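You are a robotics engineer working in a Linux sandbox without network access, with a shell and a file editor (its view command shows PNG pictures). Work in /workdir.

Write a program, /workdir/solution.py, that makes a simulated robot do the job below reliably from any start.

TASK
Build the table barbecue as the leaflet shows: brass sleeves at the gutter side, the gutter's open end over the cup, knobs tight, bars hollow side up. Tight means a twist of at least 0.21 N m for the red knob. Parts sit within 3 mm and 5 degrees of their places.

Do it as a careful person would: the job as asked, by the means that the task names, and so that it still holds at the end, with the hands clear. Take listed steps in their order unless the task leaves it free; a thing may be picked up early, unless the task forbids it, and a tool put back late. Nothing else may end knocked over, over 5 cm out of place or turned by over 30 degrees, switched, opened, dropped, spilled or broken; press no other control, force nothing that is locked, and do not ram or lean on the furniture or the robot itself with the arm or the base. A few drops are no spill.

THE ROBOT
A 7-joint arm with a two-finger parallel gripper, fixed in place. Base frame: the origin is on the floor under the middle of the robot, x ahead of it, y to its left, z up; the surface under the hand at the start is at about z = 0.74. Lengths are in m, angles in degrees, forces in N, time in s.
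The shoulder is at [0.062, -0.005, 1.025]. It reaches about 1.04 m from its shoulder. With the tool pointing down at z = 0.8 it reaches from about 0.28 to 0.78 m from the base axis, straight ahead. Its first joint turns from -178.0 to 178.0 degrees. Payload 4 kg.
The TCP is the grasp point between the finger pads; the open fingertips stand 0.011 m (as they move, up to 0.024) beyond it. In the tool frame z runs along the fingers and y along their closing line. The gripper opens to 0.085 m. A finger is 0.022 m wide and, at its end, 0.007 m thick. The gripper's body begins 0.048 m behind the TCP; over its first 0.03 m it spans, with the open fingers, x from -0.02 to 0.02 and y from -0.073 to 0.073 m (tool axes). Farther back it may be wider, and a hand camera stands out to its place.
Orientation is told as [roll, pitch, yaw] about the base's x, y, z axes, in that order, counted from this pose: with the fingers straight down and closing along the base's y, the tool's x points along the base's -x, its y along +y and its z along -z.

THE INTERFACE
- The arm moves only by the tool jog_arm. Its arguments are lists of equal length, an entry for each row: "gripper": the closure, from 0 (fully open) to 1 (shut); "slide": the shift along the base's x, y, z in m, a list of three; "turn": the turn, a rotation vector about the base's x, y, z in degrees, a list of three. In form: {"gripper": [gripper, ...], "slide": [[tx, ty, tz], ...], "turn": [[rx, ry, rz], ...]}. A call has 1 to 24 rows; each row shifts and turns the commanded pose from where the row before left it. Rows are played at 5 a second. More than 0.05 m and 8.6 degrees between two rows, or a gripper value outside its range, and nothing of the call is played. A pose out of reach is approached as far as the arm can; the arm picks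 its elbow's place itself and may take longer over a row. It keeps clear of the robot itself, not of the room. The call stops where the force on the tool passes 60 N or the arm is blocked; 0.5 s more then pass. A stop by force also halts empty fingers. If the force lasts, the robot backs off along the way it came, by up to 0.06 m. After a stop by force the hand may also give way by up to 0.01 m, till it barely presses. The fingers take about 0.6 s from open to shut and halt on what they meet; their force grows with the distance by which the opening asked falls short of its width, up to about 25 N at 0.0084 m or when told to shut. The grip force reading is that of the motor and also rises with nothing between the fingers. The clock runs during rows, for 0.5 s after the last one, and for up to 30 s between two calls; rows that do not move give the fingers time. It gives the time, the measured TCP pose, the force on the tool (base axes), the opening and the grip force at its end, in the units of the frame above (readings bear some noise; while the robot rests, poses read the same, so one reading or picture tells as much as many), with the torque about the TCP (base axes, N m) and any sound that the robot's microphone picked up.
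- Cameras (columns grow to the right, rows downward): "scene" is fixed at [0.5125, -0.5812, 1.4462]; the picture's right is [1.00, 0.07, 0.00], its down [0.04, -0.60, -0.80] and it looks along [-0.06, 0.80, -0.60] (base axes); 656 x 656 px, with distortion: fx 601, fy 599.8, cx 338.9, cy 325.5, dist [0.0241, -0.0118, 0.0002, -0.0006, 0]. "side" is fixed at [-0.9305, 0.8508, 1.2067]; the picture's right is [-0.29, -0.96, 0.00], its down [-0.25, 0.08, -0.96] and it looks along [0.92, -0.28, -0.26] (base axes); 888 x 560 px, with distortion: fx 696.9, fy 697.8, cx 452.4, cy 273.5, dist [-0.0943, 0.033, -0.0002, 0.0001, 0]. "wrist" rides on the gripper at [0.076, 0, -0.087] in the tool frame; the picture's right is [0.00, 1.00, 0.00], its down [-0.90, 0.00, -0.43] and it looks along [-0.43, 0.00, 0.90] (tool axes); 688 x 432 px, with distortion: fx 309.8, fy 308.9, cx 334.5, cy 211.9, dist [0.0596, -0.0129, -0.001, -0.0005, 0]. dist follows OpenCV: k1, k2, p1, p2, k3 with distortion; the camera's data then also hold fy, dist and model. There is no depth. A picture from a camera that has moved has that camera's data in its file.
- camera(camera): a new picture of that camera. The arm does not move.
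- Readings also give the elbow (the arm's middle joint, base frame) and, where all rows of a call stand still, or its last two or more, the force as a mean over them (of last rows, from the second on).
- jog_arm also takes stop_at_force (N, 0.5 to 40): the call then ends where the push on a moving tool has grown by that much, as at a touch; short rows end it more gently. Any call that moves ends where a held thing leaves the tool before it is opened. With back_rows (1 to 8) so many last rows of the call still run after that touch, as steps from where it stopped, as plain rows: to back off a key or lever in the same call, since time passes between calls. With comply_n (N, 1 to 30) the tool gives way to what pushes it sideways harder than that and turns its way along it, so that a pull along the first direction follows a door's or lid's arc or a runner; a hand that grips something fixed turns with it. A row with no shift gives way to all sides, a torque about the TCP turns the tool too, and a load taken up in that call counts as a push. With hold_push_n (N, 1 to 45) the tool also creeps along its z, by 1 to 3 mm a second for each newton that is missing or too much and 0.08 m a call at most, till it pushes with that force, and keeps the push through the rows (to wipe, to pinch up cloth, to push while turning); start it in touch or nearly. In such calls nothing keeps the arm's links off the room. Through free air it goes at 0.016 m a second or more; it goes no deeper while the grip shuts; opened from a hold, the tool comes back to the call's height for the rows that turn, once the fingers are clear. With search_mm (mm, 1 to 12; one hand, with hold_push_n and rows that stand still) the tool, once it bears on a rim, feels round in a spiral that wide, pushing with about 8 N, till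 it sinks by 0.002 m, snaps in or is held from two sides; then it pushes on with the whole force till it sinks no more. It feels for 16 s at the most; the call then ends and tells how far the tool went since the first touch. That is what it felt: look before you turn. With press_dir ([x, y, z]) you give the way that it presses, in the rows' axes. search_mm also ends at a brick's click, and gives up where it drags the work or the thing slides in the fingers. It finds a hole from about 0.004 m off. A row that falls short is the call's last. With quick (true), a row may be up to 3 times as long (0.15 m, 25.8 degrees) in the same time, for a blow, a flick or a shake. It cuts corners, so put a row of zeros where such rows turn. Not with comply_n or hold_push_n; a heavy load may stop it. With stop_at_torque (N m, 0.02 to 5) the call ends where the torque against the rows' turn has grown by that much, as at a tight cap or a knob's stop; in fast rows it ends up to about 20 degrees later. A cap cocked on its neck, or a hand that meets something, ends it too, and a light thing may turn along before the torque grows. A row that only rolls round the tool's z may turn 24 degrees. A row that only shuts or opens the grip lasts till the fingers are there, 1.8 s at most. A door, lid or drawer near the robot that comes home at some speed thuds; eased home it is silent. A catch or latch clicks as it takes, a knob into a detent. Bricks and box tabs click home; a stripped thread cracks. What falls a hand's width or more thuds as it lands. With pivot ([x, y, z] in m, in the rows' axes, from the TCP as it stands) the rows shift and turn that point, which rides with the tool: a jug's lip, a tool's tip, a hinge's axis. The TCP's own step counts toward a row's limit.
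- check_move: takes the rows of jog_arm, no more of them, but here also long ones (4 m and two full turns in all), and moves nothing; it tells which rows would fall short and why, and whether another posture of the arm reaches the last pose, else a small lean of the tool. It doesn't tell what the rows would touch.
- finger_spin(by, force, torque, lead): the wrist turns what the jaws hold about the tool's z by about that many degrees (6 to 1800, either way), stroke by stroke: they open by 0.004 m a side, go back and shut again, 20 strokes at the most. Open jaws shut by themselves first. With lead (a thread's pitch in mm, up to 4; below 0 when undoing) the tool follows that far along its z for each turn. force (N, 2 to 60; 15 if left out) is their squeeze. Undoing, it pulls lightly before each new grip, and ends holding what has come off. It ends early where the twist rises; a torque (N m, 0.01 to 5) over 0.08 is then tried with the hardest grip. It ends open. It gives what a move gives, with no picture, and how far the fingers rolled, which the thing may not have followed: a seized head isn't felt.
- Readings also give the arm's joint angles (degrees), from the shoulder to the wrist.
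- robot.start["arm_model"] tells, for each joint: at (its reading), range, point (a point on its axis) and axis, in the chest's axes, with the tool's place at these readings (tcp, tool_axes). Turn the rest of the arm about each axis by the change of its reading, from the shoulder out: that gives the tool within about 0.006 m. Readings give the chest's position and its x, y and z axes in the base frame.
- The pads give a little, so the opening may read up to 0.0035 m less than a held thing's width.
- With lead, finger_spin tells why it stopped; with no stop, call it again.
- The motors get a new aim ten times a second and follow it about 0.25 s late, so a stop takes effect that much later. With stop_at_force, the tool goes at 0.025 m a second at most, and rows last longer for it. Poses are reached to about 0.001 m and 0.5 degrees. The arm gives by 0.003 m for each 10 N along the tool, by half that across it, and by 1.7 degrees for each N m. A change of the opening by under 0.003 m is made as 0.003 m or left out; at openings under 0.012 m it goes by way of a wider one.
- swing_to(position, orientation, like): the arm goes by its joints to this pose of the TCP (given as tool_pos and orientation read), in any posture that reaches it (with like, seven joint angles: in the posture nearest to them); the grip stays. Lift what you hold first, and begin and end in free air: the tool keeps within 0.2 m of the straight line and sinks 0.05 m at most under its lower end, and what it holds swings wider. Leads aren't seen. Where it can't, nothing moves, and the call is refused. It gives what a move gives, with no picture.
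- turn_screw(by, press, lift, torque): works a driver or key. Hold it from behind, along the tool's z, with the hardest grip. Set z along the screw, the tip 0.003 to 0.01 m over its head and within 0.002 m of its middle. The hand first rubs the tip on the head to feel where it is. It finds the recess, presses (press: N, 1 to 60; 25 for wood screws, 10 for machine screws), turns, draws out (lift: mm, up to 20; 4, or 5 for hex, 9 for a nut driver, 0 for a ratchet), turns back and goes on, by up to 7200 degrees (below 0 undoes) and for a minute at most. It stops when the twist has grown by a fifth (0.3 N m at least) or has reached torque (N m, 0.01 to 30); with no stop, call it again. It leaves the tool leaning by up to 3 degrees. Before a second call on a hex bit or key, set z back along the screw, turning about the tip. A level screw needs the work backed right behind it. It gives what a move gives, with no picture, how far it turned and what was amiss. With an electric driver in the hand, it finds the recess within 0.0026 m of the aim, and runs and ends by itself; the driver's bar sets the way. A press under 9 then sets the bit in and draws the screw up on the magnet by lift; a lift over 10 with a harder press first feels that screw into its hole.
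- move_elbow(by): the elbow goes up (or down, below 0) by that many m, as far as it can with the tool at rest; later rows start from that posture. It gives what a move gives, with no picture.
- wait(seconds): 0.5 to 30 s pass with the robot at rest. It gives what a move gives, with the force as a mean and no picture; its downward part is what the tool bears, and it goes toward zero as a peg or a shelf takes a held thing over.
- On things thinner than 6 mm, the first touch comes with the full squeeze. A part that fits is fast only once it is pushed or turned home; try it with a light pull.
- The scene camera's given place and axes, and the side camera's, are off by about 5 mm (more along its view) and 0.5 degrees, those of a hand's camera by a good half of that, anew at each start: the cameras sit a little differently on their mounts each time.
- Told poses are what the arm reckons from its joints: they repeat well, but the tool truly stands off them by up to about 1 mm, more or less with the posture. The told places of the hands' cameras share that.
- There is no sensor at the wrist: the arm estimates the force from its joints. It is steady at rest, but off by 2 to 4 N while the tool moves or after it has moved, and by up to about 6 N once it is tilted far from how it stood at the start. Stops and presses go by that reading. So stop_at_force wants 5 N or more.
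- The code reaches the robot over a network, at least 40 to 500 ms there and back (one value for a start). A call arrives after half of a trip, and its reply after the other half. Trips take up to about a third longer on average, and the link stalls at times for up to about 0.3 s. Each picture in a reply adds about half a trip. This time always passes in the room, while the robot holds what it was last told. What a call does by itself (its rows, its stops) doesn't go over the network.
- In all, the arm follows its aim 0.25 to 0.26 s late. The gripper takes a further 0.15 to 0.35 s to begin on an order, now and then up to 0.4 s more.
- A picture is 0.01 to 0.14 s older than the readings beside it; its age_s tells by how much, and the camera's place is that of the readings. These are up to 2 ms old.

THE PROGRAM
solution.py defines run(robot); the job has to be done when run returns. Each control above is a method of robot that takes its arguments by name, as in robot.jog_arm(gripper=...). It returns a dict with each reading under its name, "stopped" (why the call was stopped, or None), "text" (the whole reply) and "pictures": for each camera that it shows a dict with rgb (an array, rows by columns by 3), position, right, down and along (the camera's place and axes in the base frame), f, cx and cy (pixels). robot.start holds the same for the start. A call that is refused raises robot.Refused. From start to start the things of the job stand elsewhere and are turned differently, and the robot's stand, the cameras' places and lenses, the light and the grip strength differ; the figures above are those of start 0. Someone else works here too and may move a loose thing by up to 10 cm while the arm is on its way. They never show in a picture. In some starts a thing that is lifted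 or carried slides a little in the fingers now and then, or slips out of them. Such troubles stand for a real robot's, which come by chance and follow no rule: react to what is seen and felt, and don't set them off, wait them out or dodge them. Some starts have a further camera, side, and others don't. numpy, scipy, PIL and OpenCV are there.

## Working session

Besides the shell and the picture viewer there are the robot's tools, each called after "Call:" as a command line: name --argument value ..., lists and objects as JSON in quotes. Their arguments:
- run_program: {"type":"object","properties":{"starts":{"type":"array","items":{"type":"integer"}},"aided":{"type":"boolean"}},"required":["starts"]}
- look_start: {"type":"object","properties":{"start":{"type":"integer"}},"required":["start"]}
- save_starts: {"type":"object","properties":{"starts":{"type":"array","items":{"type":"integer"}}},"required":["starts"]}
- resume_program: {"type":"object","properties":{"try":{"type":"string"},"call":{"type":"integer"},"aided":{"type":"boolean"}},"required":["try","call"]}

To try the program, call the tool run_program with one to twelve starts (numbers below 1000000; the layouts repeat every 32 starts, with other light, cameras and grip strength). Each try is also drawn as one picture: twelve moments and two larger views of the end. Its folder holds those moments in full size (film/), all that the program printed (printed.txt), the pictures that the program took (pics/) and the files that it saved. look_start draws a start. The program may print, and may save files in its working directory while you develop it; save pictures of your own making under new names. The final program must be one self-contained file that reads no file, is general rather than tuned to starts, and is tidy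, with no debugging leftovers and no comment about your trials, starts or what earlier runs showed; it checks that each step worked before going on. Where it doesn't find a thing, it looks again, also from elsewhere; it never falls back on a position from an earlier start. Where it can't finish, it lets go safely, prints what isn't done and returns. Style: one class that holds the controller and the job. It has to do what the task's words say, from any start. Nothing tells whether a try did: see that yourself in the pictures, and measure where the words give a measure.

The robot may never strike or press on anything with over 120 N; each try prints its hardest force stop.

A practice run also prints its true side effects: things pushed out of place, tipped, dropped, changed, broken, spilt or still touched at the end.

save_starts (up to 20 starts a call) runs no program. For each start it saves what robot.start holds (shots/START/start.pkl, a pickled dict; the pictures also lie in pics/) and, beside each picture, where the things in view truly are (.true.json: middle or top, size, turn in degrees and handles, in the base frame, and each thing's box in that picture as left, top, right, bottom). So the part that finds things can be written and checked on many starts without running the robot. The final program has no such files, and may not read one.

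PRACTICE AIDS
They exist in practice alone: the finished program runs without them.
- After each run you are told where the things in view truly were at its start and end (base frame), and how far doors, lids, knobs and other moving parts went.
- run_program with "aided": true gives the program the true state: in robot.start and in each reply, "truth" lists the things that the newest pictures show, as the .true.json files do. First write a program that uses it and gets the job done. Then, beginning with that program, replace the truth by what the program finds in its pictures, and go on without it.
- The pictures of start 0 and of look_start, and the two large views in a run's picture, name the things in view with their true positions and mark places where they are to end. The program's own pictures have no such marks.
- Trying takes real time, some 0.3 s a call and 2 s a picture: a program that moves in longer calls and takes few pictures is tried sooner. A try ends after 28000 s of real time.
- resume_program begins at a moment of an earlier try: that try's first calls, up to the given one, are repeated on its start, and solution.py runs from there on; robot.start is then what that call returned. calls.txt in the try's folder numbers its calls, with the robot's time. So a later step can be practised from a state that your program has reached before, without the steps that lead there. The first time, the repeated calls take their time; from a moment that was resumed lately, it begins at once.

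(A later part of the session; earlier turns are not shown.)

```bash
cd /workdir; cat src/00_head.py src/10_shapes.py src/15_models.py src/20_camera.py
```

```text
"""Builds the table barbecue as its leaflet shows."""
import itertools
import math
from types import SimpleNamespace as Obj

import cv2
import numpy as np
from scipy.spatial import ConvexHull
from scipy.spatial.transform import Rotation as Rot

MM = 0.001
DEG = math.pi / 180
UP = np.array([0.0, 0.0, 1.0])
TABLE = 0.74
MOUNT_SPREAD = (3 * MM, 3 * MM, 6 * MM) + (0.4 * DEG,) * 3
FINGERS_DOWN = np.diag([-1.0, 1.0, -1.0])
FULL_OPENING = 0.085
UPPER_ARM, FOREARM, HAND_LENGTH = 0.4208, 0.3143, 0.3095
STRETCH = (0.26, 0.725)
WRIST_TURN = 150 * DEG
CELL = 2.5 * MM
CLEAR_FIT = 0.62

# Colours as log(red / green) and log(green / blue), counted from the table's wood, with their spread.
TINTS = {'wood': ((0.0, 0.0), 0.045), 'grey': ((-0.19, -0.35), 0.09), 'clay': ((0.16, -0.08), 0.045),
         'red': ((0.7, -0.3), 0.17), 'copper': ((0.27, 0.18), 0.1), 'brass': ((0.03, 0.32), 0.1)}

# For each kind: how many there are, its colour, its footprint, two heights at which it fills that footprint,
# how far over its foot the fingertips stay (all in mm), and the pitch of the hand that suits it (degrees).
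KINDS = {
    'base': Obj(count=1, tint='grey', size=(300, 190), levels=(22, 46), round=False),
    'brick': Obj(count=2, tint='clay', size=(200, 55), levels=(2, 20), round=False, tips=7, pitch=20),
    'gutter': Obj(count=1, tint='copper', size=(250, 26), levels=(8, 18), round=False, tips=5, pitch=20),
    'bar': Obj(count=6, tint='grey', size=(230, 24), levels=(15, 21), round=False, tips=9, pitch=20),
    'rail': Obj(count=2, tint='grey', size=(300, 18), levels=(3, 11), round=False, tips=2.5, pitch=10),
    'knob': Obj(count=4, tint='red', size=(28, 28), levels=(7, 20), round=True, tips=4, pitch=10),
    'cup': Obj(count=1, tint='grey', size=(35, 35), levels=(32, 34), round=True, tips=11, pitch=10),
    'brass sleeve': Obj(count=2, tint='brass', size=(21, 21), levels=(5, 20), round=True, tips=4, pitch=10),
    'black sleeve': Obj(count=2, tint='grey', size=(21, 21), levels=(5, 30), round=True, tips=9, pitch=10)}

# For the kinds that can topple: the height of their middle (mm), and the tilts (degrees) at which they come to rest.
WAISTS = {'knob': 14.3, 'cup': 17, 'brass sleeve': 11, 'black sleeve': 16, 'gutter': 13, 'bar': 13.6, 'rail': 8}
TILTS = {'knob': (0, 51, 90, 180), 'cup': (0, 90), 'brass sleeve': (0, 90), 'black sleeve': (0, 90),
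         'gutter': (0, 90, 180), 'bar': (0, 90, 180), 'rail': (0, 90, 180)}

# For a long part at a tilt: the width by which it is gripped and the height of the fingertips (mm).
SIDE_GRIPS = {('bar', 90): (15, 8.5), ('gutter', 90): (14, 12), ('rail', 90): (16, 12), ('rail', 180): (18, 11)}
EDGE_ROLL = 55 * DEG

# The leaflet's steps. Places are in mm in the base's frame: x towards the cup's end, y away from the gutter's side.
# Each has the height over it at which the part meets what holds it.
STEPS = ([('brick', (0, y, 24.3), 5) for y in (40.4, -40.4)]
         + [('cup', (131.6, -120, 9), 6.5), ('gutter', (0, -116, 50), 6)]
         + [('brass sleeve', (x, -80, 50), 48) for x in (-135, 135)]
         + [('black sleeve', (x, 80, 50), 58) for x in (-135, 135)]
         + [('rail', (0, 80, 82), 26), ('rail', (0, -80, 72), 26)]
         + [('knob', (x, y, z), 10) for y, z in ((80, 98), (-80, 88)) for x in (-135, 135)]
         + [('bar', (x, 0, 79.3), 9) for x in range(-100, 101, 40)])
BAR_SLOPE = math.atan2(10, 160)
ON_POSTS = ('brass sleeve', 'black sleeve', 'rail', 'knob')
MOST_ROLL = {'brick': 10, 'rail': 20}
THREAD_LEAD = 1.25 * MM / (2 * math.pi)
THREAD_LENGTH = 8 * MM
RIDGE = 30 * DEG
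TIGHT = 0.21
KNOB_GRIP = 27
KNOB_ROOM = 0.04


def wrap(angle):
    return (angle + math.pi) % (2 * math.pi) - math.pi


def first(plans):
    return next(filter(None, plans), None)


class Barbecue:
    """The controller and the job."""

    def __init__(self, robot):
        self.robot = robot
        start = robot.start
        model = start['arm_model']
        self.shoulder = np.array(start['chest position']) + [model['point'][0][0], model['point'][0][1], 0]
        self.aim, self.bias, self.sightings = None, np.zeros(3), []
        self.note(start)
        self.closure = 0.0
        self.mount, self.mount_error = np.eye(4), np.eye(4)
        self.mount = np.linalg.inv(self.tool) @ self.view_of(start['pictures']['wrist']).told
        self.hands, self.wood = {}, {}
        self.make_shapes()
        self.base = self.leaflet = self.table = None
        self.parts, self.held = [], None
        self.steps = [Obj(number=number, kind=kind, local=self.place_pose(kind, place), entry=entry * MM,
                          listed=True, slack=False) for number, (kind, place, entry) in enumerate(STEPS, 1)]

    trace = False  # dev
    def tell(self, kind): pass  # dev
    def after(self, step, done): pass  # dev

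    def log(self, *words):  # dev
        text = ' '.join('%.3f' % w if isinstance(w, (float, np.floating)) else str(w) for w in words)  # dev
        open('log.txt', 'a').write('%6.1f %s\n' % (self.state['time'], text))  # dev
  # dev
    def show(self, T, frame=None):  # dev
        frame = frame if frame is not None else self.base.pose if self.base is not None else np.eye(4)  # dev
        L = np.linalg.inv(frame) @ T  # dev
        return '[%.1f %.1f %.1f | %.2f %.2f %.2f]' % (*L[:3, 3] / MM, *Rot.from_matrix(L[:3, :3]).as_euler('xyz', degrees=True))  # dev

    # ------------------------------------------------------------------ shapes

    @staticmethod
    def pose(position=(0, 0, 0), yaw=0.0, turn=None):
        """A 4 x 4 pose from a position and either a yaw (rad) or a rotation matrix."""
        T = np.eye(4)
        T[:3, :3] = Rot.from_euler('z', yaw).as_matrix() if turn is None else turn
        T[:3, 3] = position
        return T

    @staticmethod
    def apply(T, points):
        return np.asarray(points, float) @ T[:3, :3].T + T[:3, 3]

    @staticmethod
    def yaw_of(T):
        return math.atan2(T[1, 0], T[0, 0])

    def grounded(self, T):
        """A pose, set level on the table."""
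        return self.pose([*T[:2, 3], TABLE], self.yaw_of(T))

    @staticmethod
    def angle_between(A, B):
        """The angle (degrees) between the rotations of two poses."""
        return math.degrees(Rot.from_matrix(A[:3, :3] @ B[:3, :3].T).magnitude())

    @staticmethod
    def prism(axis, outline, start, end):
        """A convex outline (mm, in the two other axes) drawn out along an axis."""
        outline = np.array(outline, float)
        ends = [np.insert(outline, axis, a, axis=1) * MM for a in (start, end)]
        edges = list(zip(*ends))
        for ring in ends:
            edges += zip(ring, np.roll(ring, 1, axis=0))
        corners = np.vstack(ends)
        planes = np.unique(ConvexHull(corners).equations.round(7), axis=0)
        return Obj(corners=corners, planes=planes, edges=edges, rod=None)

    def box(self, x0, x1, y0, y1, z0, z1):
        return self.prism(2, [(x0, y0), (x1, y0), (x1, y1), (x0, y1)], z0, z1)

    def rod(self, x, y, radius, z0, z1):
        """An upright cylinder (mm)."""
        a = np.arange(20) * math.pi / 10
        solid = self.prism(2, np.c_[x + radius * np.cos(a), y + radius * np.sin(a)], z0, z1)
        solid.edges, solid.rod = [], np.array([x, y, radius, z0, z1]) * MM
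        return solid

    def shape(self, solids, rings=(), step=3.0, filler=()):
        """Samples the creases and rims of a union of solids.

        Rings (x, y, radius, z) are the rims of holes; filler solids take up room but show no edges.
        """
        rods = [s.rod for s in solids if s.rod is not None]
        points, tangents, lines = [], [], []
        for a, b in (edge for s in solids for edge in s.edges):
            length = np.linalg.norm(b - a)
            n = max(1, round(length / (step * MM)))
            points.append(a + np.outer((np.arange(n) + 0.5) / n, b - a))
            tangents.append(np.tile((b - a) / length, (n, 1)))
        circles = [(x, y, r, z) for x, y, r, z0, z1 in rods for z in (z0, z1)]
        for x, y, r, z in circles + [np.array(ring) * MM for ring in rings]:
            n = max(16, round(2 * math.pi * r / (step * MM)))
            a = np.arange(n) * 2 * math.pi / n
            points.append(np.c_[x + r * np.cos(a), y + r * np.sin(a), np.full(n, z)])
            tangents.append(np.c_[-np.sin(a), np.cos(a), np.zeros(n)])
        lines = np.concatenate([np.full(len(p), i) for i, p in enumerate(points)])
        points, tangents = np.vstack(points), np.vstack(tangents)
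        keep = self.is_crease(solids, points, tangents) | (lines > lines.max() - len(circles) - len(rings))
        solids = solids + list(filler)
        corners = np.vstack([s.corners for s in solids])
        low, high = corners.min(0), corners.max(0)
        return Obj(solids=solids, rods=rods, step=step * MM, points=points[keep], tangents=tangents[keep],
                   lines=lines[keep], low=low, high=high, skin=np.vstack([points, corners]),
                   hull=solids if len(solids) < 3 else [self.box(*np.c_[low, high].ravel() / MM)])

    @staticmethod
    def is_crease(solids, points, tangents):
        """False for samples that lie inside the union or on a flat joint of two solids."""
        u = np.cross(tangents, [0.31, 0.57, 0.76])
        u /= np.linalg.norm(u, axis=1, keepdims=True)
        a = np.arange(24) * math.pi / 12
        around = points[:, None] + 0.3 * MM * (u[:, None] * np.cos(a)[:, None]
                                               + np.cross(tangents, u)[:, None] * np.sin(a)[:, None])
        inside = np.zeros(around.shape[:2], bool)
        for s in solids:
            inside |= (around @ s.planes[:, :3].T + s.planes[:, 3]).max(-1) < 1e-6
        count = inside.sum(1)
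        return (count < 11) | ((count > 13) & (count < 22))

    @staticmethod
    def hidden(solids, points, eye):
        """True where a solid lies between a point and the eye (all in one frame)."""
        out = np.zeros(len(points), bool)
        rays = eye - points
        first = 0.3 * MM / np.linalg.norm(rays, axis=1)
        for s in solids:
            height = points @ s.planes[:, :3].T + s.planes[:, 3] + 0.15 * MM
            slope = rays @ s.planes[:, :3].T
            slope[np.abs(slope) < 1e-12] = 1e-12
            t = -height / slope
            enter = np.maximum(np.where(slope < 0, t, 0).max(1), first)
            out |= enter < np.where(slope > 0, t, 1).min(1)
        return out

    def contour(self, shape, eye):
        """The edge samples of a shape that an eye (in the shape's frame) sees, with the rods' flanks."""
        points, tangents, lines = [shape.points], [shape.tangents], [shape.lines]
        for x, y, r, z0, z1 in shape.rods:
            way = math.atan2(eye[1] - y, eye[0] - x)
            far = math.hypot(eye[0] - x, eye[1] - y)
            if far > 1.2 * r:
                z = np.arange(z0 + shape.step / 2, z1, shape.step)
                for a in (way - math.acos(r / far), way + math.acos(r / far)):
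                    points.append(np.c_[np.full((len(z), 2), (x + r * math.cos(a), y + r * math.sin(a))), z])
                    tangents.append(np.tile(UP, (len(z), 1)))
                    lines.append(np.full(len(z), -1))
        points, tangents, lines = np.vstack(points), np.vstack(tangents), np.concatenate(lines)
        seen = ~self.hidden(shape.solids, points, eye)
        return points[seen], tangents[seen], lines[seen]

    def clearance(self, shape, T, things, table=True):
        """About the least distance (m, 0.02 at most) from a shape at pose T to the table and to things."""
        least = min(0.02, self.apply(T, shape.skin)[:, 2].min() - TABLE) if table else 0.02
        for thing in things:
            other, between = self.shapes[thing.kind], np.linalg.inv(thing.pose) @ T
            for points, body in ((self.apply(between, shape.skin), other),
                                 (self.apply(np.linalg.inv(between), other.skin), shape)):
                points = points[((points > body.low - 0.02) & (points < body.high + 0.02)).all(1)]
                if not len(points):
                    break
                for s in body.solids:
                    least = min(least, (points @ s.planes[:, :3].T + s.planes[:, 3]).max(1).min())
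        return least

    def make_shapes(self):
        """The parts and the base in mm: x runs along a thing, z up from its foot."""
        box, rod, prism = self.box, self.rod, self.prism
        base = [box(-149.8, 149.8, -94.8, 94.8, 20, 25), box(107.4, 156.6, -142.5, -97, 9, 15.5),
                box(107.4, 156.6, -145, -95, 5, 9)]
        rail, bar, gutter = [], [], [box(-125, 125, -10, 10, 6, 8.5), box(-125, -122.5, -10, 10, 6, 20)]
        for s in (-1, 1):
            base += [box(-149.8, 149.8, 92 * s, 94.8 * s, 25, 47.8), box(147 * s, 149.8 * s, -94.8, 94.8, 25, 47.8),
                     box(-101.5, 101.5, 7.4 * s, 11.2 * s, 25, 29.5), box(-101.5, 101.5, 69.5 * s, 73.3 * s, 25, 29.5),
                     box(65.2 * s, 74.8 * s, -134.8, -94.8, 40.5, 48), box(65.2 * s, 74.8 * s, -132, -100, 48, 55),
                     box(65.2 * s, 74.8 * s, -132, -130, 55, 60.5), box(65.2 * s, 74.8 * s, -102, -100, 55, 60.5)]
            bar += [prism(0, [(0, 5.3), (12 * s, 17.2), (9.5 * s, 18.1), (0, 9)], -115, 115),
                    prism(0, [(12 * s, 17.2), (12 * s, 22), (9.5 * s, 22), (9.5 * s, 18.1)], -115, 115)]
            gutter += [box(-125, 125, 10 * s, 12.9 * s, 6, 20), box(77 * s, 80 * s, -11, 11, 0, 6)]
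            rail += [prism(1, [(100 * s, 0), (150 * s, 0), (150 * s, 16), (109 * s, 16), (100 * s, 7)], -9, 9)]
            for t in (-1, 1):
                base += [box(123 * s, 147 * s, 68 * t, 92 * t, 25, 50), rod(135 * s, 80 * t, 3.8, 50, 103 + 5 * t),
                         box(101.5 * s, 105.3 * s, 7.4 * t, 73.3 * t, 25, 29.5)]
                bar += [prism(0, [(0, 0), (11.8 * s, 0), (11.8 * s, 17), (0, 5.3)], 92.8 * t, 96.6 * t)]
        rail += [prism(1, [(x, 0), (x + 40, 0), (x + 40, 7), (x + 31, 16), (x + 9, 16), (x, 7)], -9, 9)
                 for x in range(-100, 100, 40)]
        angle, radius = np.arange(48) * math.pi / 24 + RIDGE / 2, np.tile([14.1, 13.0, 12.85, 13.0], 12)
        knob = prism(2, np.c_[radius * np.cos(angle), radius * np.sin(angle)], 7, 21.7)
        knob.edges, knob.planes = knob.edges[:48:4] + knob.edges[48:], rod(0, 0, 12.55, 7, 21.7).planes
        self.shapes = {
            'base': self.shape(base, [(131.6, -120, 18.8, 15.5)], 4.0,
                               [box(152 * s, 178 * s, -42, 42, 31, 45) for s in (-1, 1)]),
            'leaflet': self.shape([prism(0, [(0, 1), (139, 263), (139.5, 262.7), (0.5, 0.7)], -210, 210)], step=8.0,
                                  filler=[prism(0, [(3, 1), (139, 255), (200, 1)], -208, 208)]),
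            'brick': self.shape([box(-100, 100, -27.3, 27.3, 0.5, 21.6)]),
            'cup': self.shape([rod(0, 0, 17.5, 1, 34)], [(0, 0, 15.8, 34)], 2.0),
            'gutter': self.shape(gutter),
            'brass sleeve': self.shape([rod(0, 0, 10.45, 0, 22)], [(0, 0, 4.4, 22)], 1.5),
            'black sleeve': self.shape([rod(0, 0, 10.45, 0, 32)], [(0, 0, 4.4, 32)], 1.5),
            'rail': self.shape(rail, [(x, 0, 4.65, 16) for x in (-135, 135)]),
            'knob': self.shape([knob, rod(0, 0, 8.7, 0, 7)], [(0, 0, 4.2, 0)], 2.0),
            'bar': self.shape(bar)}

    @staticmethod
    def tip_length(width):
        """How far the fingertips stand beyond the TCP at an opening."""
        return math.sqrt(0.057 ** 2 - (width / 2 - 0.0057) ** 2) - 0.0329

    def hand_shape(self, width):
        """The hand at an opening, in the tool frame; its cover is what it hides from its own camera."""
        key = round(width / MM)
        if key not in self.hands:
            w, tip = key / 2, self.tip_length(key * MM) / MM
            links = [(11, [(w, tip), (w + 7.5, tip), (w + 16, tip - 36), (w, tip - 39)]),
                     (14, [(w + 3, tip - 38), (w + 19, tip - 32), (w + 44, tip - 58), (w + 3, tip - 62)]),
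                     (20, [(w + 3, tip - 50), (w + 18, tip - 50), (22, -100), (7, -100)]),
                     (10, [(w + 28, tip - 48), (w + 42, tip - 50), (80, -100), (30, -100)])]
            solids = [self.prism(0, np.array(outline) * (s, 1), -half, half)
                      for half, outline in links for s in (-1, 1)]
            solids.append(self.box(-20, 20, -40, 40, -100, -53))
            body = [self.rod(0, 0, 43, -250, -85), self.box(55, 108, -20, 20, -125, -72),
                    self.box(-62, -38, -20, 20, -120, -78), self.box(40, 88, -48, 48, -175, -125)]
            self.hands[key] = self.shape(solids + body, step=5.0)
            self.hands[key].cover = solids
        return self.hands[key]

    # ------------------------------------------------------------------ pictures

    def view_of(self, picture, width=None):
        """Prepares a picture for measuring; width is the grip's opening, given for the wrist camera."""
        u, _, vt = np.linalg.svd(np.array([picture[k] for k in ('right', 'down', 'along')], float).T)
        rgb = np.asarray(picture['rgb'], np.float32)
        smooth = cv2.GaussianBlur(rgb, (0, 0), 0.7)
        told = self.pose(picture['position'], turn=u @ vt)
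        return Obj(rgb=smooth, told=told, width=width, tints=None, clear=None, clear_of=None,
                   tool=None if width is None else told @ np.linalg.inv(self.mount),
                   focal=np.array([picture['f'], picture.get('fy', picture['f'])]),
                   centre=np.array([picture['cx'], picture['cy']]),
                   dist=np.array(picture.get('dist', np.zeros(5)), float),
                   dx=cv2.Sobel(smooth, -1, 1, 0, ksize=1, scale=0.5),
                   dy=cv2.Sobel(smooth, -1, 0, 1, ksize=1, scale=0.5))

    def eye(self, view):
        """The camera's pose; the wrist camera's has the measured error of its mount."""
        return view.told if view.tool is None else view.told @ self.mount_error

    def project(self, view, points):
        """Pixels of points of the base frame; those behind or far beside the camera get -1000."""
        eye = self.eye(view)
        q = (points - eye[:3, 3]) @ eye[:3, :3]
        depth = np.maximum(q[..., 2], 1e-4)
        x, y = q[..., 0] / depth, q[..., 1] / depth
        k1, k2, p1, p2, k3 = view.dist
        r = x * x + y * y
        s = 1 + r * (k1 + r * (k2 + r * k3))
        uv = np.stack([x * s + 2 * p1 * x * y + p2 * (r + 2 * x * x),
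                       y * s + p1 * (r + 2 * y * y) + 2 * p2 * x * y], -1) * view.focal + view.centre
        uv[r > 2.0] = -1000
        return uv

    @staticmethod
    def sample(image, uv, how=cv2.INTER_LINEAR):
        """Values of an image at pixels given as rows x columns x 2."""
        return cv2.remap(image, uv.astype(np.float32), None, how, borderMode=cv2.BORDER_CONSTANT)

    @staticmethod
    def in_frame(view, uv, margin=4):
        size = np.array(view.rgb.shape[1::-1])
        return ((uv > margin) & (uv < size - 1 - margin)).all(-1)

    def covered(self, view, points, things):
        """True for the points that the hand or one of the things hides in a view."""
        eye = self.eye(view)[:3, 3]
        bodies = [(self.shapes[thing.kind], thing.pose) for thing in things]
        bodies = [(shape.hull, shape.solids, T) for shape, T in bodies]
        if view.tool is not None:
            hand = self.hand_shape(view.width)
            bodies.append((hand.hull, hand.cover, view.tool))
        out = np.zeros(len(points), bool)
        for hull, solids, T in bodies:
            back = np.linalg.inv(T)
            local, source = self.apply(back, points), self.apply(back, eye)
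            maybe = self.hidden(hull, local, source) & ~out
            if maybe.any():
                out[maybe] = self.hidden(solids, local[maybe], source)
        return out

    def visible_edges(self, view, shape, T, others=()):
        """The edge samples of a shape at pose T that a view shows, with their pixels and normals."""
        eye = self.eye(view)[:3, 3]
        local, tangents, lines = self.contour(shape, self.apply(np.linalg.inv(T), eye))
        points = self.apply(T, local)
        uv = self.project(view, points)
        keep = self.in_frame(view, uv)
        keep[keep] = ~self.covered(view, points[keep], others)
        along = self.project(view, points + MM * tangents @ T[:3, :3].T) - uv
        size = np.linalg.norm(along, axis=1)
        keep &= size > 0.3 * MM * view.focal[0] / np.linalg.norm(points - eye, axis=1)
        along = along[keep] / size[keep, None]
        return Obj(view=view, local=local[keep], tangents=tangents[keep], lines=lines[keep], uv=uv[keep],
                   normal=np.c_[-along[:, 1], along[:, 0]])

    def match_edges(self, edges, reach):
        """Looks across each expected edge for the picture's edge: its offset (px) and its weight."""
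        view, normal = edges.view, edges.normal
        if not len(normal):
            edges.offset = edges.weight = np.zeros(0)
            return edges
        steps = np.arange(-reach - 0.5, reach + 0.51, 0.5)
        uv = edges.uv[:, None] + normal[:, None] * steps[:, None]
        dx, dy = (self.sample(g, uv, cv2.INTER_CUBIC) for g in (view.dx, view.dy))
        nx, ny = normal[:, 0, None, None], normal[:, 1, None, None]
        across = np.linalg.norm(dx * nx + dy * ny, axis=2)
        along = np.linalg.norm(dy * nx - dx * ny, axis=2)
        contrast = across / (self.sample(view.rgb, uv).mean(2) + 40)
        mid = np.s_[:, 1:-1]
        peak = (across[mid] >= across[:, :-2]) & (across[mid] > across[:, 2:]) & (across[mid] > 1.6 * along[mid])
        weight = peak * np.clip((contrast[mid] - 0.02) / 0.06, 0, 1)
        best = (weight * contrast[mid] ** 0.5 * np.exp(-(steps[1:-1] / reach) ** 2)).argmax(1)
        rows = np.arange(len(best))
        a, b, c = (across[rows, best + k] for k in range(3))
        edges.offset = steps[best + 1] + 0.25 * np.clip((c - a) / np.maximum(2 * b - a - c, 1e-6), -1, 1)
        edges.weight = weight[rows, best]
        return edges

    def edge_slopes(self, edges, points):
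        """How many pixels across its edge a sample moves for each metre along the base axes."""
        eye = self.eye(edges.view)
        q = (points - eye[:3, 3]) @ eye[:3, :3]
        n = edges.normal * edges.view.focal / q[:, 2:]
        return np.c_[n, -(n * q[:, :2]).sum(1) / q[:, 2]] @ eye[:3, :3].T

    def nudge(self, twist):
        return self.pose(twist[:3], turn=Rot.from_rotvec(twist[3:]).as_matrix())

    def fit(self, shape, T, views, free, others=(), reaches=(5, 3, 2, 1.5), mount=False, level=False):
        """Moves a shape onto the edges in the views.

        free gives how far it may shift (m) and turn (rad) along its own axes, or with level along the robot's.
        With mount, the error of the wrist camera's mount is fitted too. Returns the pose and the share of edges found.
        """
        spread = np.r_[np.maximum(free, 1e-7), np.array(MOUNT_SPREAD) if mount else np.full(6, 1e-7)]
        moved = np.zeros(12)
        for reach in reaches:
            found = [self.match_edges(self.visible_edges(v, shape, T, others), reach) for v in views]
            for scale in (0.6, 0.4, 0.3):
                H, g, axes = np.diag(spread ** -2.0), -moved / spread ** 2, np.eye(3) if level else T[:3, :3]
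                for e in found:
                    points, eye = self.apply(T, e.local), self.eye(e.view)
                    miss = e.offset + ((e.uv - self.project(e.view, points)) * e.normal).sum(1)
                    slope = self.edge_slopes(e, points)
                    J = np.c_[slope @ axes, np.cross(points - T[:3, 3], slope) @ axes,
                              -slope @ eye[:3, :3], -np.cross(points - eye[:3, 3], slope) @ eye[:3, :3]]
                    w = e.weight / (1 + (miss / (scale * reach)) ** 2) ** 2
                    H += J.T @ (J * w[:, None])
                    g += J.T @ (w * miss)
                step = np.linalg.solve(H, g)
                moved += step
                T = T @ self.nudge((step[:6].reshape(2, 3) @ axes.T @ T[:3, :3]).ravel())
                if mount:
                    self.mount_error = self.mount_error @ self.nudge(step[6:])
        found = [self.match_edges(self.visible_edges(v, shape, T, others), 1.5) for v in views]
        hits = np.concatenate([e.weight * (np.abs(e.offset) < 1.0) for e in found])
        return Obj(pose=T, seen=len(hits), share=hits.mean() if len(hits) else 0.0, hits=hits,
                   local=np.vstack([e.local for e in found]))

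    def ends_match(self, kind, T, views, others=()):
        """How well the edges that run across a long part at pose T suit the views; 0 where none shows."""
        shape = self.shapes[kind]
        across = np.abs(shape.tangents[:, 0]) < 0.5
        ends = Obj(solids=shape.solids, rods=[], points=shape.points[across], tangents=shape.tangents[across],
                   lines=shape.lines[across])
        found = [self.match_edges(self.visible_edges(view, ends, T, others), 2) for view in views]
        return sum((e.weight * np.exp(-e.offset ** 2) - 0.3).sum() for e in found)

    def fit_part(self, kind, T, views, free, others=(), reaches=(8, 5, 3, 2, 1.5), slide=0.0):
        """Fits a part. A long one is also tried up to slide (m) along itself; a round one keeps its yaw."""
        shape = self.shapes[kind]
        if kind == 'knob':
            fit = max((self.fit(shape, T @ self.pose(yaw=yaw * DEG), views, [*free[:5], 0.2], others, reaches)
                       for yaw in (0, 10, 20)), key=lambda fit: fit.share)
            fit.ridge = self.yaw_of(fit.pose)
            fit.pose = fit.pose @ self.pose(yaw=-self.yaw_of(np.linalg.inv(T) @ fit.pose))
            return fit
        if KINDS[kind].round:
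            return self.fit(shape, T, views, [*free[:5], 0], others, reaches)
        if slide:
            T = self.fit(shape, T, views, [0, *free[1:]], others, reaches).pose
            shifts = np.arange(-slide, slide + 0.1 * MM, MM)
            scores = [self.ends_match(kind, T @ self.pose([x, 0, 0]), views, others) - 2 * abs(x) / slide
                      for x in shifts]
            T, reaches = T @ self.pose([shifts[np.argmax(scores)], 0, 0]), reaches[-3:]
        return self.fit(shape, T, views, free, others, reaches)
```

```bash
cd /workdir; cat src/30_find.py src/40_arm.py
```

```text
    # ------------------------------------------------------------------ finding

    def tints(self, view):
        """For each pixel, how likely it is to show each of the TINTS."""
        if view.tints is None:
            logs = np.log(view.rgb + 8)
            colour = np.dstack([logs[..., :2] - logs[..., 1:], logs[..., 1]])
            a, c = colour[..., 0], colour[..., 1]
            wood = (view.rgb[..., 0] > 100) & (c > 0.28) & (c < 0.65) & (c - a > 0.05) & (c - a < 0.33)
            camera = view.tool is None
            if wood.mean() > 0.1 or (camera not in self.wood and wood.any()):
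                self.wood[camera] = np.median(colour[wood], axis=0)
            colour -= self.wood.get(camera, np.float32([0.25, 0.43, 5.0]))
            odds = {name: (1 + ((colour[..., :2] - np.float32(tint)) ** 2).sum(-1) / (6 * size ** 2)) ** -4 / size ** 2
                    for name, (tint, size) in TINTS.items()}
            dark = np.clip((-colour[..., 2] - 0.6) / 0.3, 0, 1) * (colour[..., 1] < 0.03)
            odds['grey'] += dark * (odds['wood'] + odds['clay'])
            odds['wood'] *= 1 - dark
            odds['clay'] *= 1 - dark
            total = sum(odds.values())
            view.tints = {name: value / total for name, value in odds.items()}
        return view.tints

    def clear_pixels(self, view, things):
        """1 for the pixels that show neither the hand nor one of the things."""
        key = [thing.pose.tobytes() for thing in things]
        if view.clear_of == key:
            return view.clear
        h, w = view.rgb.shape[:2]
        grid = np.stack(np.meshgrid(np.arange(1.5, w, 4), np.arange(1.5, h, 4)), -1)
        lens = np.array([[view.focal[0], 0, view.centre[0]], [0, view.focal[1], view.centre[1]], [0, 0, 1]])
        rays = cv2.undistortPoints(grid.reshape(-1, 1, 2), lens, view.dist)[:, 0]
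        clear = ~self.covered(view, self.apply(self.eye(view), 2 * np.c_[rays, np.ones(len(rays))]), things)
        view.clear = cv2.resize(cv2.erode(clear.reshape(grid.shape[:2]).astype(np.float32), np.ones((3, 3))), (w, h))
        view.clear_of = key
        return view.clear

    def tint_map(self, tint, levels, views, ground, things=()):
        """How much the columns over points of the table show a tint; steep views count most."""
        total, weights = np.zeros(ground.shape[:2], np.float32), np.zeros(ground.shape[:2], np.float32)
        for view in views:
            both = np.dstack([self.tints(view)[tint], self.clear_pixels(view, things)])
            low, high = (self.sample(both, self.project(view, ground + z * MM * UP)) for z in levels)
            rays = self.eye(view)[:3, 3] - ground
            weight = (np.minimum(low, high)[..., 1] > 0.99) * (rays[..., 2] ** 2 / (rays ** 2).sum(-1)) ** 3
            total += weight * np.minimum(low, high)[..., 0]
            weights += weight
        return total / np.maximum(weights, 1e-4)

    def ground(self, frame, xs, ys, margin=0.0):
        """A grid over the table: its coordinates in a level frame, and its points."""
        X, Y = np.meshgrid(*[np.arange(low - margin, high + margin, CELL) for low, high in (xs, ys)])
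        return X, Y, self.apply(frame, np.dstack([X, Y, np.zeros_like(X)]))

    @staticmethod
    def stencil(kind, yaw):
        """A filter that gives 1 for a kind's footprint with bare table around it."""
        length, width = KINDS[kind].size
        n = math.ceil((math.hypot(length, width) / 2 + 16) * MM / CELL)
        X, Y = np.meshgrid(*[np.arange(-n, n + 1) * CELL / MM] * 2)
        x, y = np.abs(X * math.cos(yaw) + Y * math.sin(yaw)), np.abs(Y * math.cos(yaw) - X * math.sin(yaw))
        out = np.hypot(x, y) - width / 2 if length == width else np.maximum(x - length / 2, y - width / 2)
        stress = 1 + 2 * (x > length / 2 - 10)
        inside, band = np.clip(0.5 - out / 2, 0, 1) * stress, np.clip(4 - np.abs(out - 6), 0, 1) * stress
        return (inside / inside.sum() - band / band.sum()).astype(np.float32)

    def candidates(self, kind, views, frame, xs, ys, count, things=()):
        """The poses within xs and ys (m, in a level frame) where the colours suit a kind of part best."""
        X, Y, ground = self.ground(frame, xs, ys, KINDS[kind].size[0] * MM / 2 + 0.02)
        tint = self.tint_map(KINDS[kind].tint, KINDS[kind].levels, views, ground, things)
        if self.table is not None:
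            tint *= self.on_table(ground)
        best, turn = np.full(X.shape, -1.0), np.zeros(X.shape)
        for yaw in [0.0] if KINDS[kind].round else np.arange(0, 180, 2.5) * DEG:
            score = cv2.filter2D(tint, -1, self.stencil(kind, yaw))
            turn[score > best] = yaw
            best = np.maximum(best, score)
        best[(X < xs[0]) | (X > xs[1]) | (Y < ys[0]) | (Y > ys[1])] = -1
        found = []
        while len(found) < count and best.max() > 0.12:
            at = np.unravel_index(best.argmax(), best.shape)
            found.append(Obj(pose=frame @ self.pose([X[at], Y[at], 0], turn[at]), score=best[at]))
            dx, dy, c, s = X - X[at], Y - Y[at], math.cos(turn[at]), math.sin(turn[at])
            length, width = np.array(KINDS[kind].size) * MM
            best[(np.abs(dx * c + dy * s) < 0.7 * length) & (np.abs(dy * c - dx * s) < 0.7 * width)] = -1
        return found

    def on_table(self, points, margin=0.0):
        local = self.apply(np.linalg.inv(self.table.pose), points)[..., :2]
        return ((local > self.table.bounds[0] + margin) & (local < self.table.bounds[1] - margin)).all(-1)

    def measure_table(self, views):
        """The table's bounds, in a frame that lies where the base now stands."""
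        X, Y, ground = self.ground(self.base.pose, (-0.9, 0.9), (-0.5, 0.4))
        wood = self.tint_map('wood', (0, 0), views, ground) > 0.6
        xs, ys = X[0, wood.sum(0) > 30], Y[wood.sum(1) > 60, 0]
        self.table = Obj(pose=self.base.pose, bounds=np.array([[xs.min(), ys.min()], [xs.max(), ys.max()]]))

    def find_leaflet(self, scene, views):
        """The leaflet behind the base, by its outline."""
        shape, free = self.shapes['leaflet'], [0.05, 0.05, 0, 0.01, 0, 0.15]
        starts = [self.base.pose @ self.pose([x, y, 0], yaw * DEG)
                  for x in np.arange(-0.12, 0.13, 0.04) for y in (0.12, 0.155, 0.19) for yaw in (-6, 6)]
        rough = max((self.fit(shape, T, [scene], free, reaches=(16, 10, 6, 4)) for T in starts), key=lambda f: f.share)
        best = max((self.fit(shape, rough.pose @ self.pose([0, y, 0]), views, free, [self.base], (12, 8, 4, 2))
                    for y in (-0.015, 0, 0.015)), key=lambda f: f.share)
        self.log('leaflet', rough.share, self.show(rough.pose), best.share, best.seen, self.show(best.pose))  # dev
        self.leaflet = Obj(kind='leaflet', pose=best.pose)

    def fit_lying(self, kind, T, views, others, slack=0.005, reaches=(5, 3, 2, 1.5), slide=0.0):
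        """Fits a part that rests on something level."""
        if self.tilt_of(kind, T) % 180:
            free = [slack, slack, 0, 0, 0, (30 if KINDS[kind].round else 6) * slack]
            return self.fit(self.shapes[kind], T, views, free, others, reaches, level=True)
        return self.fit_part(kind, T, views, [slack, slack, 0, 0, 0, 6 * slack], others, reaches, slide)

    def resting(self, kind, tilt):
        """The pose of a part that rests at a tilt (degrees), along x and with its middle over the origin."""
        T = self.pose(turn=Rot.from_euler('y' if KINDS[kind].round else 'x', tilt, degrees=True).as_matrix())
        if tilt:
            T[:3, 3] = *(-WAISTS[kind] * MM * T[:2, 2]), -(self.shapes[kind].skin @ T[2, :3]).min()
        return T

    def footing(self, kind, T):
        """The level frame on the table in which a part at pose T rests."""
        return T @ np.linalg.inv(self.resting(kind, self.tilt_of(kind, T)))

    @staticmethod
    def tilt_of(kind, T):
        """Which of its resting tilts a part at pose T has."""
        return min(TILTS.get(kind, (0,)), key=lambda tilt: abs(math.cos(tilt * DEG) - T[2, 2]))

    def end_for_end(self, kind, T):
        """The pose of a round part, turned over about its middle."""
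        return T @ self.pose(2 * WAISTS[kind] * MM * UP, turn=np.diag([1.0, -1.0, -1.0]))

    def fit_resting(self, kind, T, views, others):
        """Fits a part that rests on the table near T; where that leaves doubt, it tries it other ways up."""
        def merit(fit):
            toppled = bool(self.tilt_of(kind, fit.pose))
            return fit.share + 0.3 * self.boss_shows(kind, fit.pose, views) - (0.05 if small else 0.12) * toppled

        fits, small = [self.fit_lying(kind, T, views, others)], KINDS[kind].round
        if kind not in TILTS or fits[0].seen <= 40 or fits[0].share > (CLEAR_FIT if small else 0.8):
            return fits[0]
        for tilt in TILTS[kind]:
            yaws = range(0, 360, 360 if tilt % 180 == 0 else 20 if small else 180)
            starts = [self.footing(kind, T) @ self.pose(yaw=yaw * DEG) @ self.resting(kind, tilt) for yaw in yaws]
            rough = sorted((self.fit_lying(kind, start, views, others, reaches=(7, 4)) for start in starts), key=merit)
            fits.append(max((self.fit_lying(kind, fit.pose, views, others) for fit in rough[-3:]), key=merit))
        self.log('    fallen', kind, ['%.2f %.2f' % (fit.share, self.boss_shows(kind, fit.pose, views)) for fit in fits])  # dev
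        return max(fits, key=merit)

    def boss_shows(self, kind, T, views):
        """How much brass the views show where the boss of a knob at pose T would be in sight."""
        if kind != 'knob':
            return 0.0
        a = np.arange(24) * math.pi / 12
        local = np.vstack([np.c_[r * np.cos(a), r * np.sin(a), np.full(24, z)] for r, z in ((6.5, 0), (8.7, 3))]) * MM
        shown = [0.0]
        for view in views:
            seen = ~self.hidden(self.shapes[kind].solids, local, self.apply(np.linalg.inv(T), self.eye(view)[:3, 3]))
            tint = self.sample(self.tints(view)['brass'], self.project(view, self.apply(T, local))[None])[0]
            shown.append((tint * seen).sum() / 24)
        return max(shown)

    def gutter_way(self, T, views, others):
        """The gutter's pose, turned end for end if its open end shows on the other side."""
        ways = [self.fit_lying('gutter', T @ self.pose(yaw=yaw), views, others, 0.002, (3, 2, 1.5)).pose
                for yaw in (0, math.pi)]
        self.log('   gutter way', [round(self.ends_match('gutter', way, views, others), 1) for way in ways])  # dev
        return max(ways, key=lambda way: self.ends_match('gutter', way, views, others))

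    def steepest(self, views, T, count):
        """The views that look most steeply at a place and have it in the clear."""
        def rank(view):
            spot, ray = T[None, :3, 3], self.eye(view)[:3, 3] - T[:3, 3]
            shown = self.in_frame(view, self.project(view, spot), 15) & ~self.covered(view, spot, [self.leaflet])
            return 2 * shown[0] + ray[2] / np.linalg.norm(ray)
        return sorted(views, key=rank)[-count:]

    def missing(self, kind):
        return KINDS[kind].count - sum(part.kind == kind for part in self.parts)

    def sight(self, kind, views, xs, ys):
        """Where parts of a kind may be, within xs and ys: a list of (merit, kind, pose)."""
        found, wanted, small = [], self.missing(kind), KINDS[kind].round
        for guess in self.candidates(kind, views, self.table.pose, xs, ys, wanted + 5, self.things()):
            best = self.steepest(views, guess.pose, 3)
            fit = (self.fit_resting if wanted > 0 else self.fit_lying)(kind, guess.pose, best, self.things())
            self.log('   ', kind, guess.score, fit.share, fit.seen, self.show(fit.pose))  # dev
            wanted -= fit.share >= CLEAR_FIT
            least = 0.33 if kind == 'knob' else 0.45 if small else 0.55 if self.tilt_of(kind, fit.pose) else 0.33
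            if fit.seen > 40 and fit.share > least and fit.share + guess.score > 0.65:
                found.append((fit.share + guess.score, kind, fit.pose))
        return found

    def find_parts(self, views, xs, ys):
        """Looks within xs and ys (table's frame) for the parts that the list lacks, the long ones first."""
        for small in (False, True):
            found = []
            for kind in list(KINDS)[1:]:
                if KINDS[kind].round == small and self.missing(kind) > 0:
                    found += self.sight(kind, views, xs, ys)
            for _, kind, T in sorted(found, key=lambda entry: -entry[0]):
                if self.missing(kind) > 0 and not any(self.overlap(kind, T, part) for part in self.parts):
                    T = self.gutter_way(T, views, self.things()) if kind == 'gutter' and T[2, 2] > 0.5 else T
                    self.parts.append(Obj(kind=kind, pose=T, place=None))

    def overlap(self, kind, T, thing):
        """Whether a part at pose T would stand inside a thing."""
        inner, outer = self.shapes[kind], self.shapes[thing.kind]
        spine = np.linspace([inner.low[0], 0, inner.high[2]], [inner.high[0], 0, inner.high[2]], 40) * (0.9, 0, 0.5)
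        spine = self.apply(np.linalg.inv(thing.pose) @ T, spine)
        return ((spine > outer.low) & (spine < outer.high)).all(1).mean() > 0.15

    def things(self, but=None):
        return [self.base, self.leaflet] + [part for part in self.parts if part is not but]

    # ------------------------------------------------------------------ arm

    def hand_pose(self, position, yaw, lean=(0, 0, 0)):
        """The tool pose with the fingers down, turned by yaw and then leant by a rotation vector."""
        turn = Rot.from_rotvec(lean) * Rot.from_euler('z', yaw)
        return self.pose(position, turn=turn.as_matrix() @ FINGERS_DOWN)

    def yaw_and_lean(self, T):
        axis = np.cross(-UP, T[:3, 2])
        size = np.linalg.norm(axis)
        lean = axis * math.atan2(size, -T[2, 2]) / max(size, 1e-9)
        return self.yaw_of(Rot.from_rotvec(-lean).as_matrix() @ T[:3, :3] @ FINGERS_DOWN), lean

    def bearing(self, position):
        return math.atan2(position[1] - self.shoulder[1], position[0] - self.shoulder[0])

    def wrist_turn(self, T):
        """About the last joint's angle (rad) at a tool pose; 0 has the camera away from the robot."""
        return wrap(self.yaw_and_lean(T)[0] - self.bearing(T[:3, 3]) + math.pi)

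    def stretch(self, T):
        """The distance from the shoulder to the wrist at a tool pose."""
        return np.linalg.norm(T[:3, 3] - HAND_LENGTH * T[:3, 2] - self.shoulder)

    def wrist_bend(self, T):
        """How far (about rad) the hand at a tool pose is from lining up with the forearm, where the wrist flips."""
        wrist, stretch = T[:3, 3] - HAND_LENGTH * T[:3, 2] - self.shoulder, self.stretch(T)
        side = np.cross(UP, wrist) / math.hypot(wrist[0], wrist[1])
        angle = math.acos((FOREARM ** 2 + stretch ** 2 - UPPER_ARM ** 2) / (2 * FOREARM * stretch))
        under = Rot.from_rotvec((angle + math.pi / 2) * side).apply(wrist / stretch)
        return math.hypot(max(T[:3, 2] @ under, 0.0), T[:3, 2] @ side)

    def note(self, reply):
        """Keeps a reply's readings; where the arm stopped or fell short, it is aimed where it is."""
        self.state = reply
        turn = Rot.from_euler('xyz', reply['orientation'], degrees=True).as_matrix() @ FINGERS_DOWN
        self.tool = self.pose(reply['tool_pos'] + self.bias, turn=turn)
        self.width = reply['gripper_width']
        if reply['stopped'] or self.aim is None or not self.near(self.tool, self.aim, 12 * MM, 4):
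            self.aim = self.tool.copy()
        return reply

    def near(self, A, B, distance, degrees):
        return np.linalg.norm(A[:3, 3] - B[:3, 3]) < distance and self.angle_between(A, B) < degrees

    def within_reach(self, T):
        """A tool pose, moved level towards or away from the shoulder as far as it takes to reach it."""
        wrist = T[:3, 3] - HAND_LENGTH * T[:3, 2] - self.shoulder
        out = math.hypot(wrist[0], wrist[1])
        allowed = math.sqrt(max(np.clip(np.linalg.norm(wrist), *STRETCH) ** 2 - wrist[2] ** 2, 0))
        return self.shifted(T, (allowed / out - 1) * wrist * (1, 1, 0))

    def path(self, start, goal, pace):
        """Poses from start to goal, pace (m) apart at most, round the shoulder and clear of the wrist's stop."""
        (yaw0, lean0), (yaw1, lean1) = self.yaw_and_lean(start), self.yaw_and_lean(goal)
        lean0, lean1 = Rot.from_euler('z', -yaw0).apply(lean0), Rot.from_euler('z', -yaw1).apply(lean1)
        p0, p1 = start[:3, 3], goal[:3, 3]
        sweep = wrap(self.bearing(p1) - self.bearing(p0))
        wrist = self.wrist_turn(start)
        if abs(wrist) > 2.4:
            joint = self.state['joint angles'][6] * DEG
            wrist = joint + wrap(wrist - joint) if self.angle_between(start, self.tool) < 10 else wrist
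        turn = self.wrist_turn(goal) - wrist + sweep
        if self.angle_between(start, goal) < 12 and abs(sweep) < 0.2:
            turn = wrap(yaw1 - yaw0)
        r0, r1 = (np.linalg.norm((p - self.shoulder)[:2]) for p in (p0, p1))
        length = math.hypot(np.linalg.norm(p1 - p0), 0.3 * sweep * max(r0, r1) * (abs(sweep) > 0.5))
        n = max(1, math.ceil(length / pace - 1e-6), math.ceil((abs(turn) + np.linalg.norm(lean1 - lean0)) / (8 * DEG)))
        poses = []
        for t in np.arange(1, n + 1) / n:
            p = p0 + t * (p1 - p0)
            if abs(sweep) > 0.5:
                a, r = self.bearing(p0) + t * sweep, r0 + t * (r1 - r0)
                p[:2] = self.shoulder[:2] + r * np.array([math.cos(a), math.sin(a)])
            yaw = yaw0 + t * turn
            poses.append(self.hand_pose(p, yaw, Rot.from_euler('z', yaw).apply(lean0 + t * (lean1 - lean0))))
        return poses

    def room(self, T):
        """The clearance of the hand, and of what it holds, at a tool pose."""
        things = self.things(but=self.held and self.held.part)
        least = self.clearance(self.hand_shape(self.width), T, things)
        if self.held:
            least = min(least, self.clearance(self.shapes[self.held.part.kind], T @ self.held.grip, things))
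        return least

    def travel(self, goal):
        """Goes to a pose through free air. True if it got there, with what it held."""
        pace = 0.03 if self.held else 0.04
        for _ in range(2):
            if not self.near(self.tool, self.aim, 2 * MM, 1):
                self.aim = self.tool.copy()
            stop = self.move(*self.route(goal, 0.6 * pace), pace=pace)
            if stop: self.log('NOTE travel', stop[:60], np.round(self.state['joint angles']))  # dev
            if self.held and not self.holding():
                return False
            if not stop:
                return True
            self.rise(0.03)
            self.straighten()
        return False

    def straighten(self):
        """Brings a twisted arm into its plain posture, with the elbow up; it does so high over the table."""
        joints = self.state['joint angles']
        if joints[1] > 0 and abs(joints[2]) < 50 and abs(joints[4]) < 80 and joints[5] > 0:
            return
        self.rise(max(TABLE + 0.33 - self.tool[2, 3], 0.0))
        bearing, wrist = self.bearing(self.tool[:3, 3]), float(np.clip(joints[6], -120, 120))
        position = [*(self.shoulder[:2] + 0.4 * np.array([math.cos(bearing), math.sin(bearing)])), TABLE + 0.33]
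        yaw = wrap(bearing - math.pi + wrist * DEG) / DEG
        try:
            self.note(self.robot.swing_to(position=position, orientation=[0, 0, yaw],
                                          like=[bearing / DEG, 20, 0, 85, 0, 75, wrist]))
        except self.robot.Refused:
            self.log('NOTE swing refused')  # dev
            return
        self.aim = self.tool.copy()
        self.log('NOTE straightened', np.round(joints), np.round(self.state['joint angles']), self.state['stopped'])  # dev

    def detour(self, goal, pace):
        """Poses round the base to a goal over it, since a small part is lost if it falls into the tray; or None."""
        (x0, y0, _), (x1, y1, _) = self.apply(np.linalg.inv(self.base.pose), [self.aim[:3, 3], goal[:3, 3]])
        if abs(x1) > 0.17 or abs(y1) > 0.1 or (abs(x0) < 0.17 and abs(y0) < 0.13):
            return None
        side, front = math.copysign(0.21, x1), -0.18
        corners = [(-side, front)] * bool(x0 / side < 0 and y0 > -0.13) + [(side, front)] * bool(x0 / side < 0.85)
        line = self.apply(self.base.pose, [(x, y, 0) for x, y in [(x0, y0), *corners, (side, y1), (x1, y1)]])[:, :2]
        marks = np.r_[0, np.cumsum(np.linalg.norm(np.diff(line, axis=0), axis=1))]
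        way = [self.aim.copy()] + self.path(self.aim, goal, pace * np.linalg.norm((goal - self.aim)[:3, 3]) / marks[-1])
        for T, mark in zip(way, np.linspace(0, marks[-1], len(way))):
            T[:2, 3] = [np.interp(mark, marks, values) for values in line.T]
        return way

    def route(self, goal, pace):
        """Poses that lead up as far as it takes, low over all that stands in the way, and straight down to a goal.

        A held part stays as low as it can, so that a fall would do little harm.
        """
        small = self.held and KINDS[self.held.part.kind].round
        way = small and self.detour(goal, pace) or [self.aim] + self.path(self.aim, goal, pace)
        if self.held:
            way[:-1] = [self.shifted(T, min(self.aim[2, 3] - T[2, 3], 0.0) * UP) for T in way[:-1]]
        rises = []
        for T in way:
            rise = 0.0
            while rise < 0.2 and self.room(self.within_reach(self.shifted(T, rise * UP))) < 0.016:
                rise += 0.008
            rises.append(T[2, 3] + rise)
        steps, slope = np.arange(len(way)), 0.025 if self.held else 0.012
        heights = [np.max(rises - slope * np.maximum(np.abs(steps - k) - 2, 0)) for k in steps]
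        heights = np.maximum([T[2, 3] for T in way], np.minimum(heights, max(rises)))
        way = [self.within_reach(self.shifted(T, (z - T[2, 3]) * UP)) for T, z in zip(way, heights)]
        return [way[0], *way, way[-1], goal]

    def rise(self, height, **options):
        return self.move(self.within_reach(self.shifted(self.aim, height * UP)), **options)

    def play(self, poses, **options):
        """Sends poses as rows; returns why the arm stopped, or None."""
        for k in range(0, len(poses), 24):
            chain = [self.aim] + poses[k:k + 24]
            steps = list(zip(chain, chain[1:]))
            self.aim = chain[-1]
            self.note(self.robot.jog_arm(
                gripper=[self.closure] * len(steps),
                slide=[(b[:3, 3] - a[:3, 3]).tolist() for a, b in steps],
                turn=[Rot.from_matrix(b[:3, :3] @ a[:3, :3].T).as_rotvec(degrees=True).tolist() for a, b in steps],
                **options))
            if self.trace: self.log('      jog', len(steps), ((self.tool - chain[-1])[:3, 3] / MM).round(1), 'moved', ((chain[-1] - chain[0])[:3, 3] / MM).round(1), '%.2f' % self.angle_between(self.tool, chain[-1]), self.state['stopped'])  # dev
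            if self.state['stopped'] or self.aim is not chain[-1]:
                return self.state['stopped'] or 'fell short'
        return None

    def move(self, *goals, pace=0.04, **options):
        poses = []
        for goal in goals:
            poses += self.path(poses[-1] if poses else self.aim, goal, pace)
        return self.play(poses, **options)

    @staticmethod
    def shifted(T, shift):
        T = T.copy()
        T[:3, 3] += shift
        return T

    def set_opening(self, width):
        self.closure = float(np.clip(1 - width / FULL_OPENING, 0, 1))
        self.play([self.aim])

    def settle(self, goal, tolerance, **options):
        """Brings the measured pose onto a goal nearby. False if something stopped it."""
        if self.move(self.shifted(goal, (self.aim - self.tool)[:3, 3]), pace=0.01, **options):
            return False
        for _ in range(3):
            if self.near(self.tool, goal, tolerance, 0.2):
                break
            error = Rot.from_matrix(goal[:3, :3] @ self.tool[:3, :3].T).as_rotvec()
            turn = Rot.from_rotvec(0.7 * error).as_matrix() @ self.aim[:3, :3]
            self.move(self.pose(self.aim[:3, 3] + 0.7 * (goal - self.tool)[:3, 3], turn=turn))
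        return True

    def look(self, camera='wrist'):
        picture = self.robot.camera(camera=camera)['pictures'][camera]
        if camera != 'wrist':
            return self.view_of(picture)
        self.match_readings(picture['position'])
        return self.view_of(picture, self.width)

    def match_readings(self, camera):
        """Splits the way from the tool's reading to the camera's told place into the mount and a fixed bias."""
        self.sightings.append(np.c_[self.tool[:3, :3], np.eye(3), np.array(camera) - self.state['tool_pos']])
        rows = np.vstack(self.sightings + [0.3 * np.eye(3, 7, 3)])
        self.mount[:3, 3], self.bias = np.linalg.lstsq(rows[:, :6], rows[:, 6], rcond=None)[0].reshape(2, 3)
        self.tool[:3, 3] = self.state['tool_pos'] + self.bias

    def viewpoint(self, target, height, turn=0.0):
        """A tool pose, height (m) over the table, that has a point in the clear middle of the wrist picture."""
        bearing, out = self.bearing(target), np.linalg.norm((target - self.shoulder)[:2])
        away = np.array([math.cos(bearing), math.sin(bearing), 0])
        lean = np.clip((out - 0.38) / 0.3, 0, 1.3) * 25 * DEG * (1 if abs(turn) < 1 else 0.4)
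        T = self.hand_pose([0, 0, TABLE + height], bearing - math.pi + turn, lean * np.cross(away, UP))
        eye = T @ self.mount
        ray = eye[:3, :3] @ [0, -0.12, 1]
        seen = eye[:3, 3] + ray * (target[2] - eye[2, 3]) / ray[2]
        return self.within_reach(self.shifted(T, (target - seen) * (1, 1, 0)))

    def look_at(self, target, height, turn=0.0):
        goal = self.viewpoint(np.asarray(target), height, turn)
        self.travel(goal) if self.leaflet else self.move(goal)
        return self.look()

    def views_of(self, target):
        """Wrist pictures of a point from three sides."""
        self.closure = 0.0
        turns = [60, 0, -60][::1 if self.wrist_turn(self.aim) > 0 else -1]
        return [self.look_at(target, 0.22, turn * DEG) for turn in turns]
```

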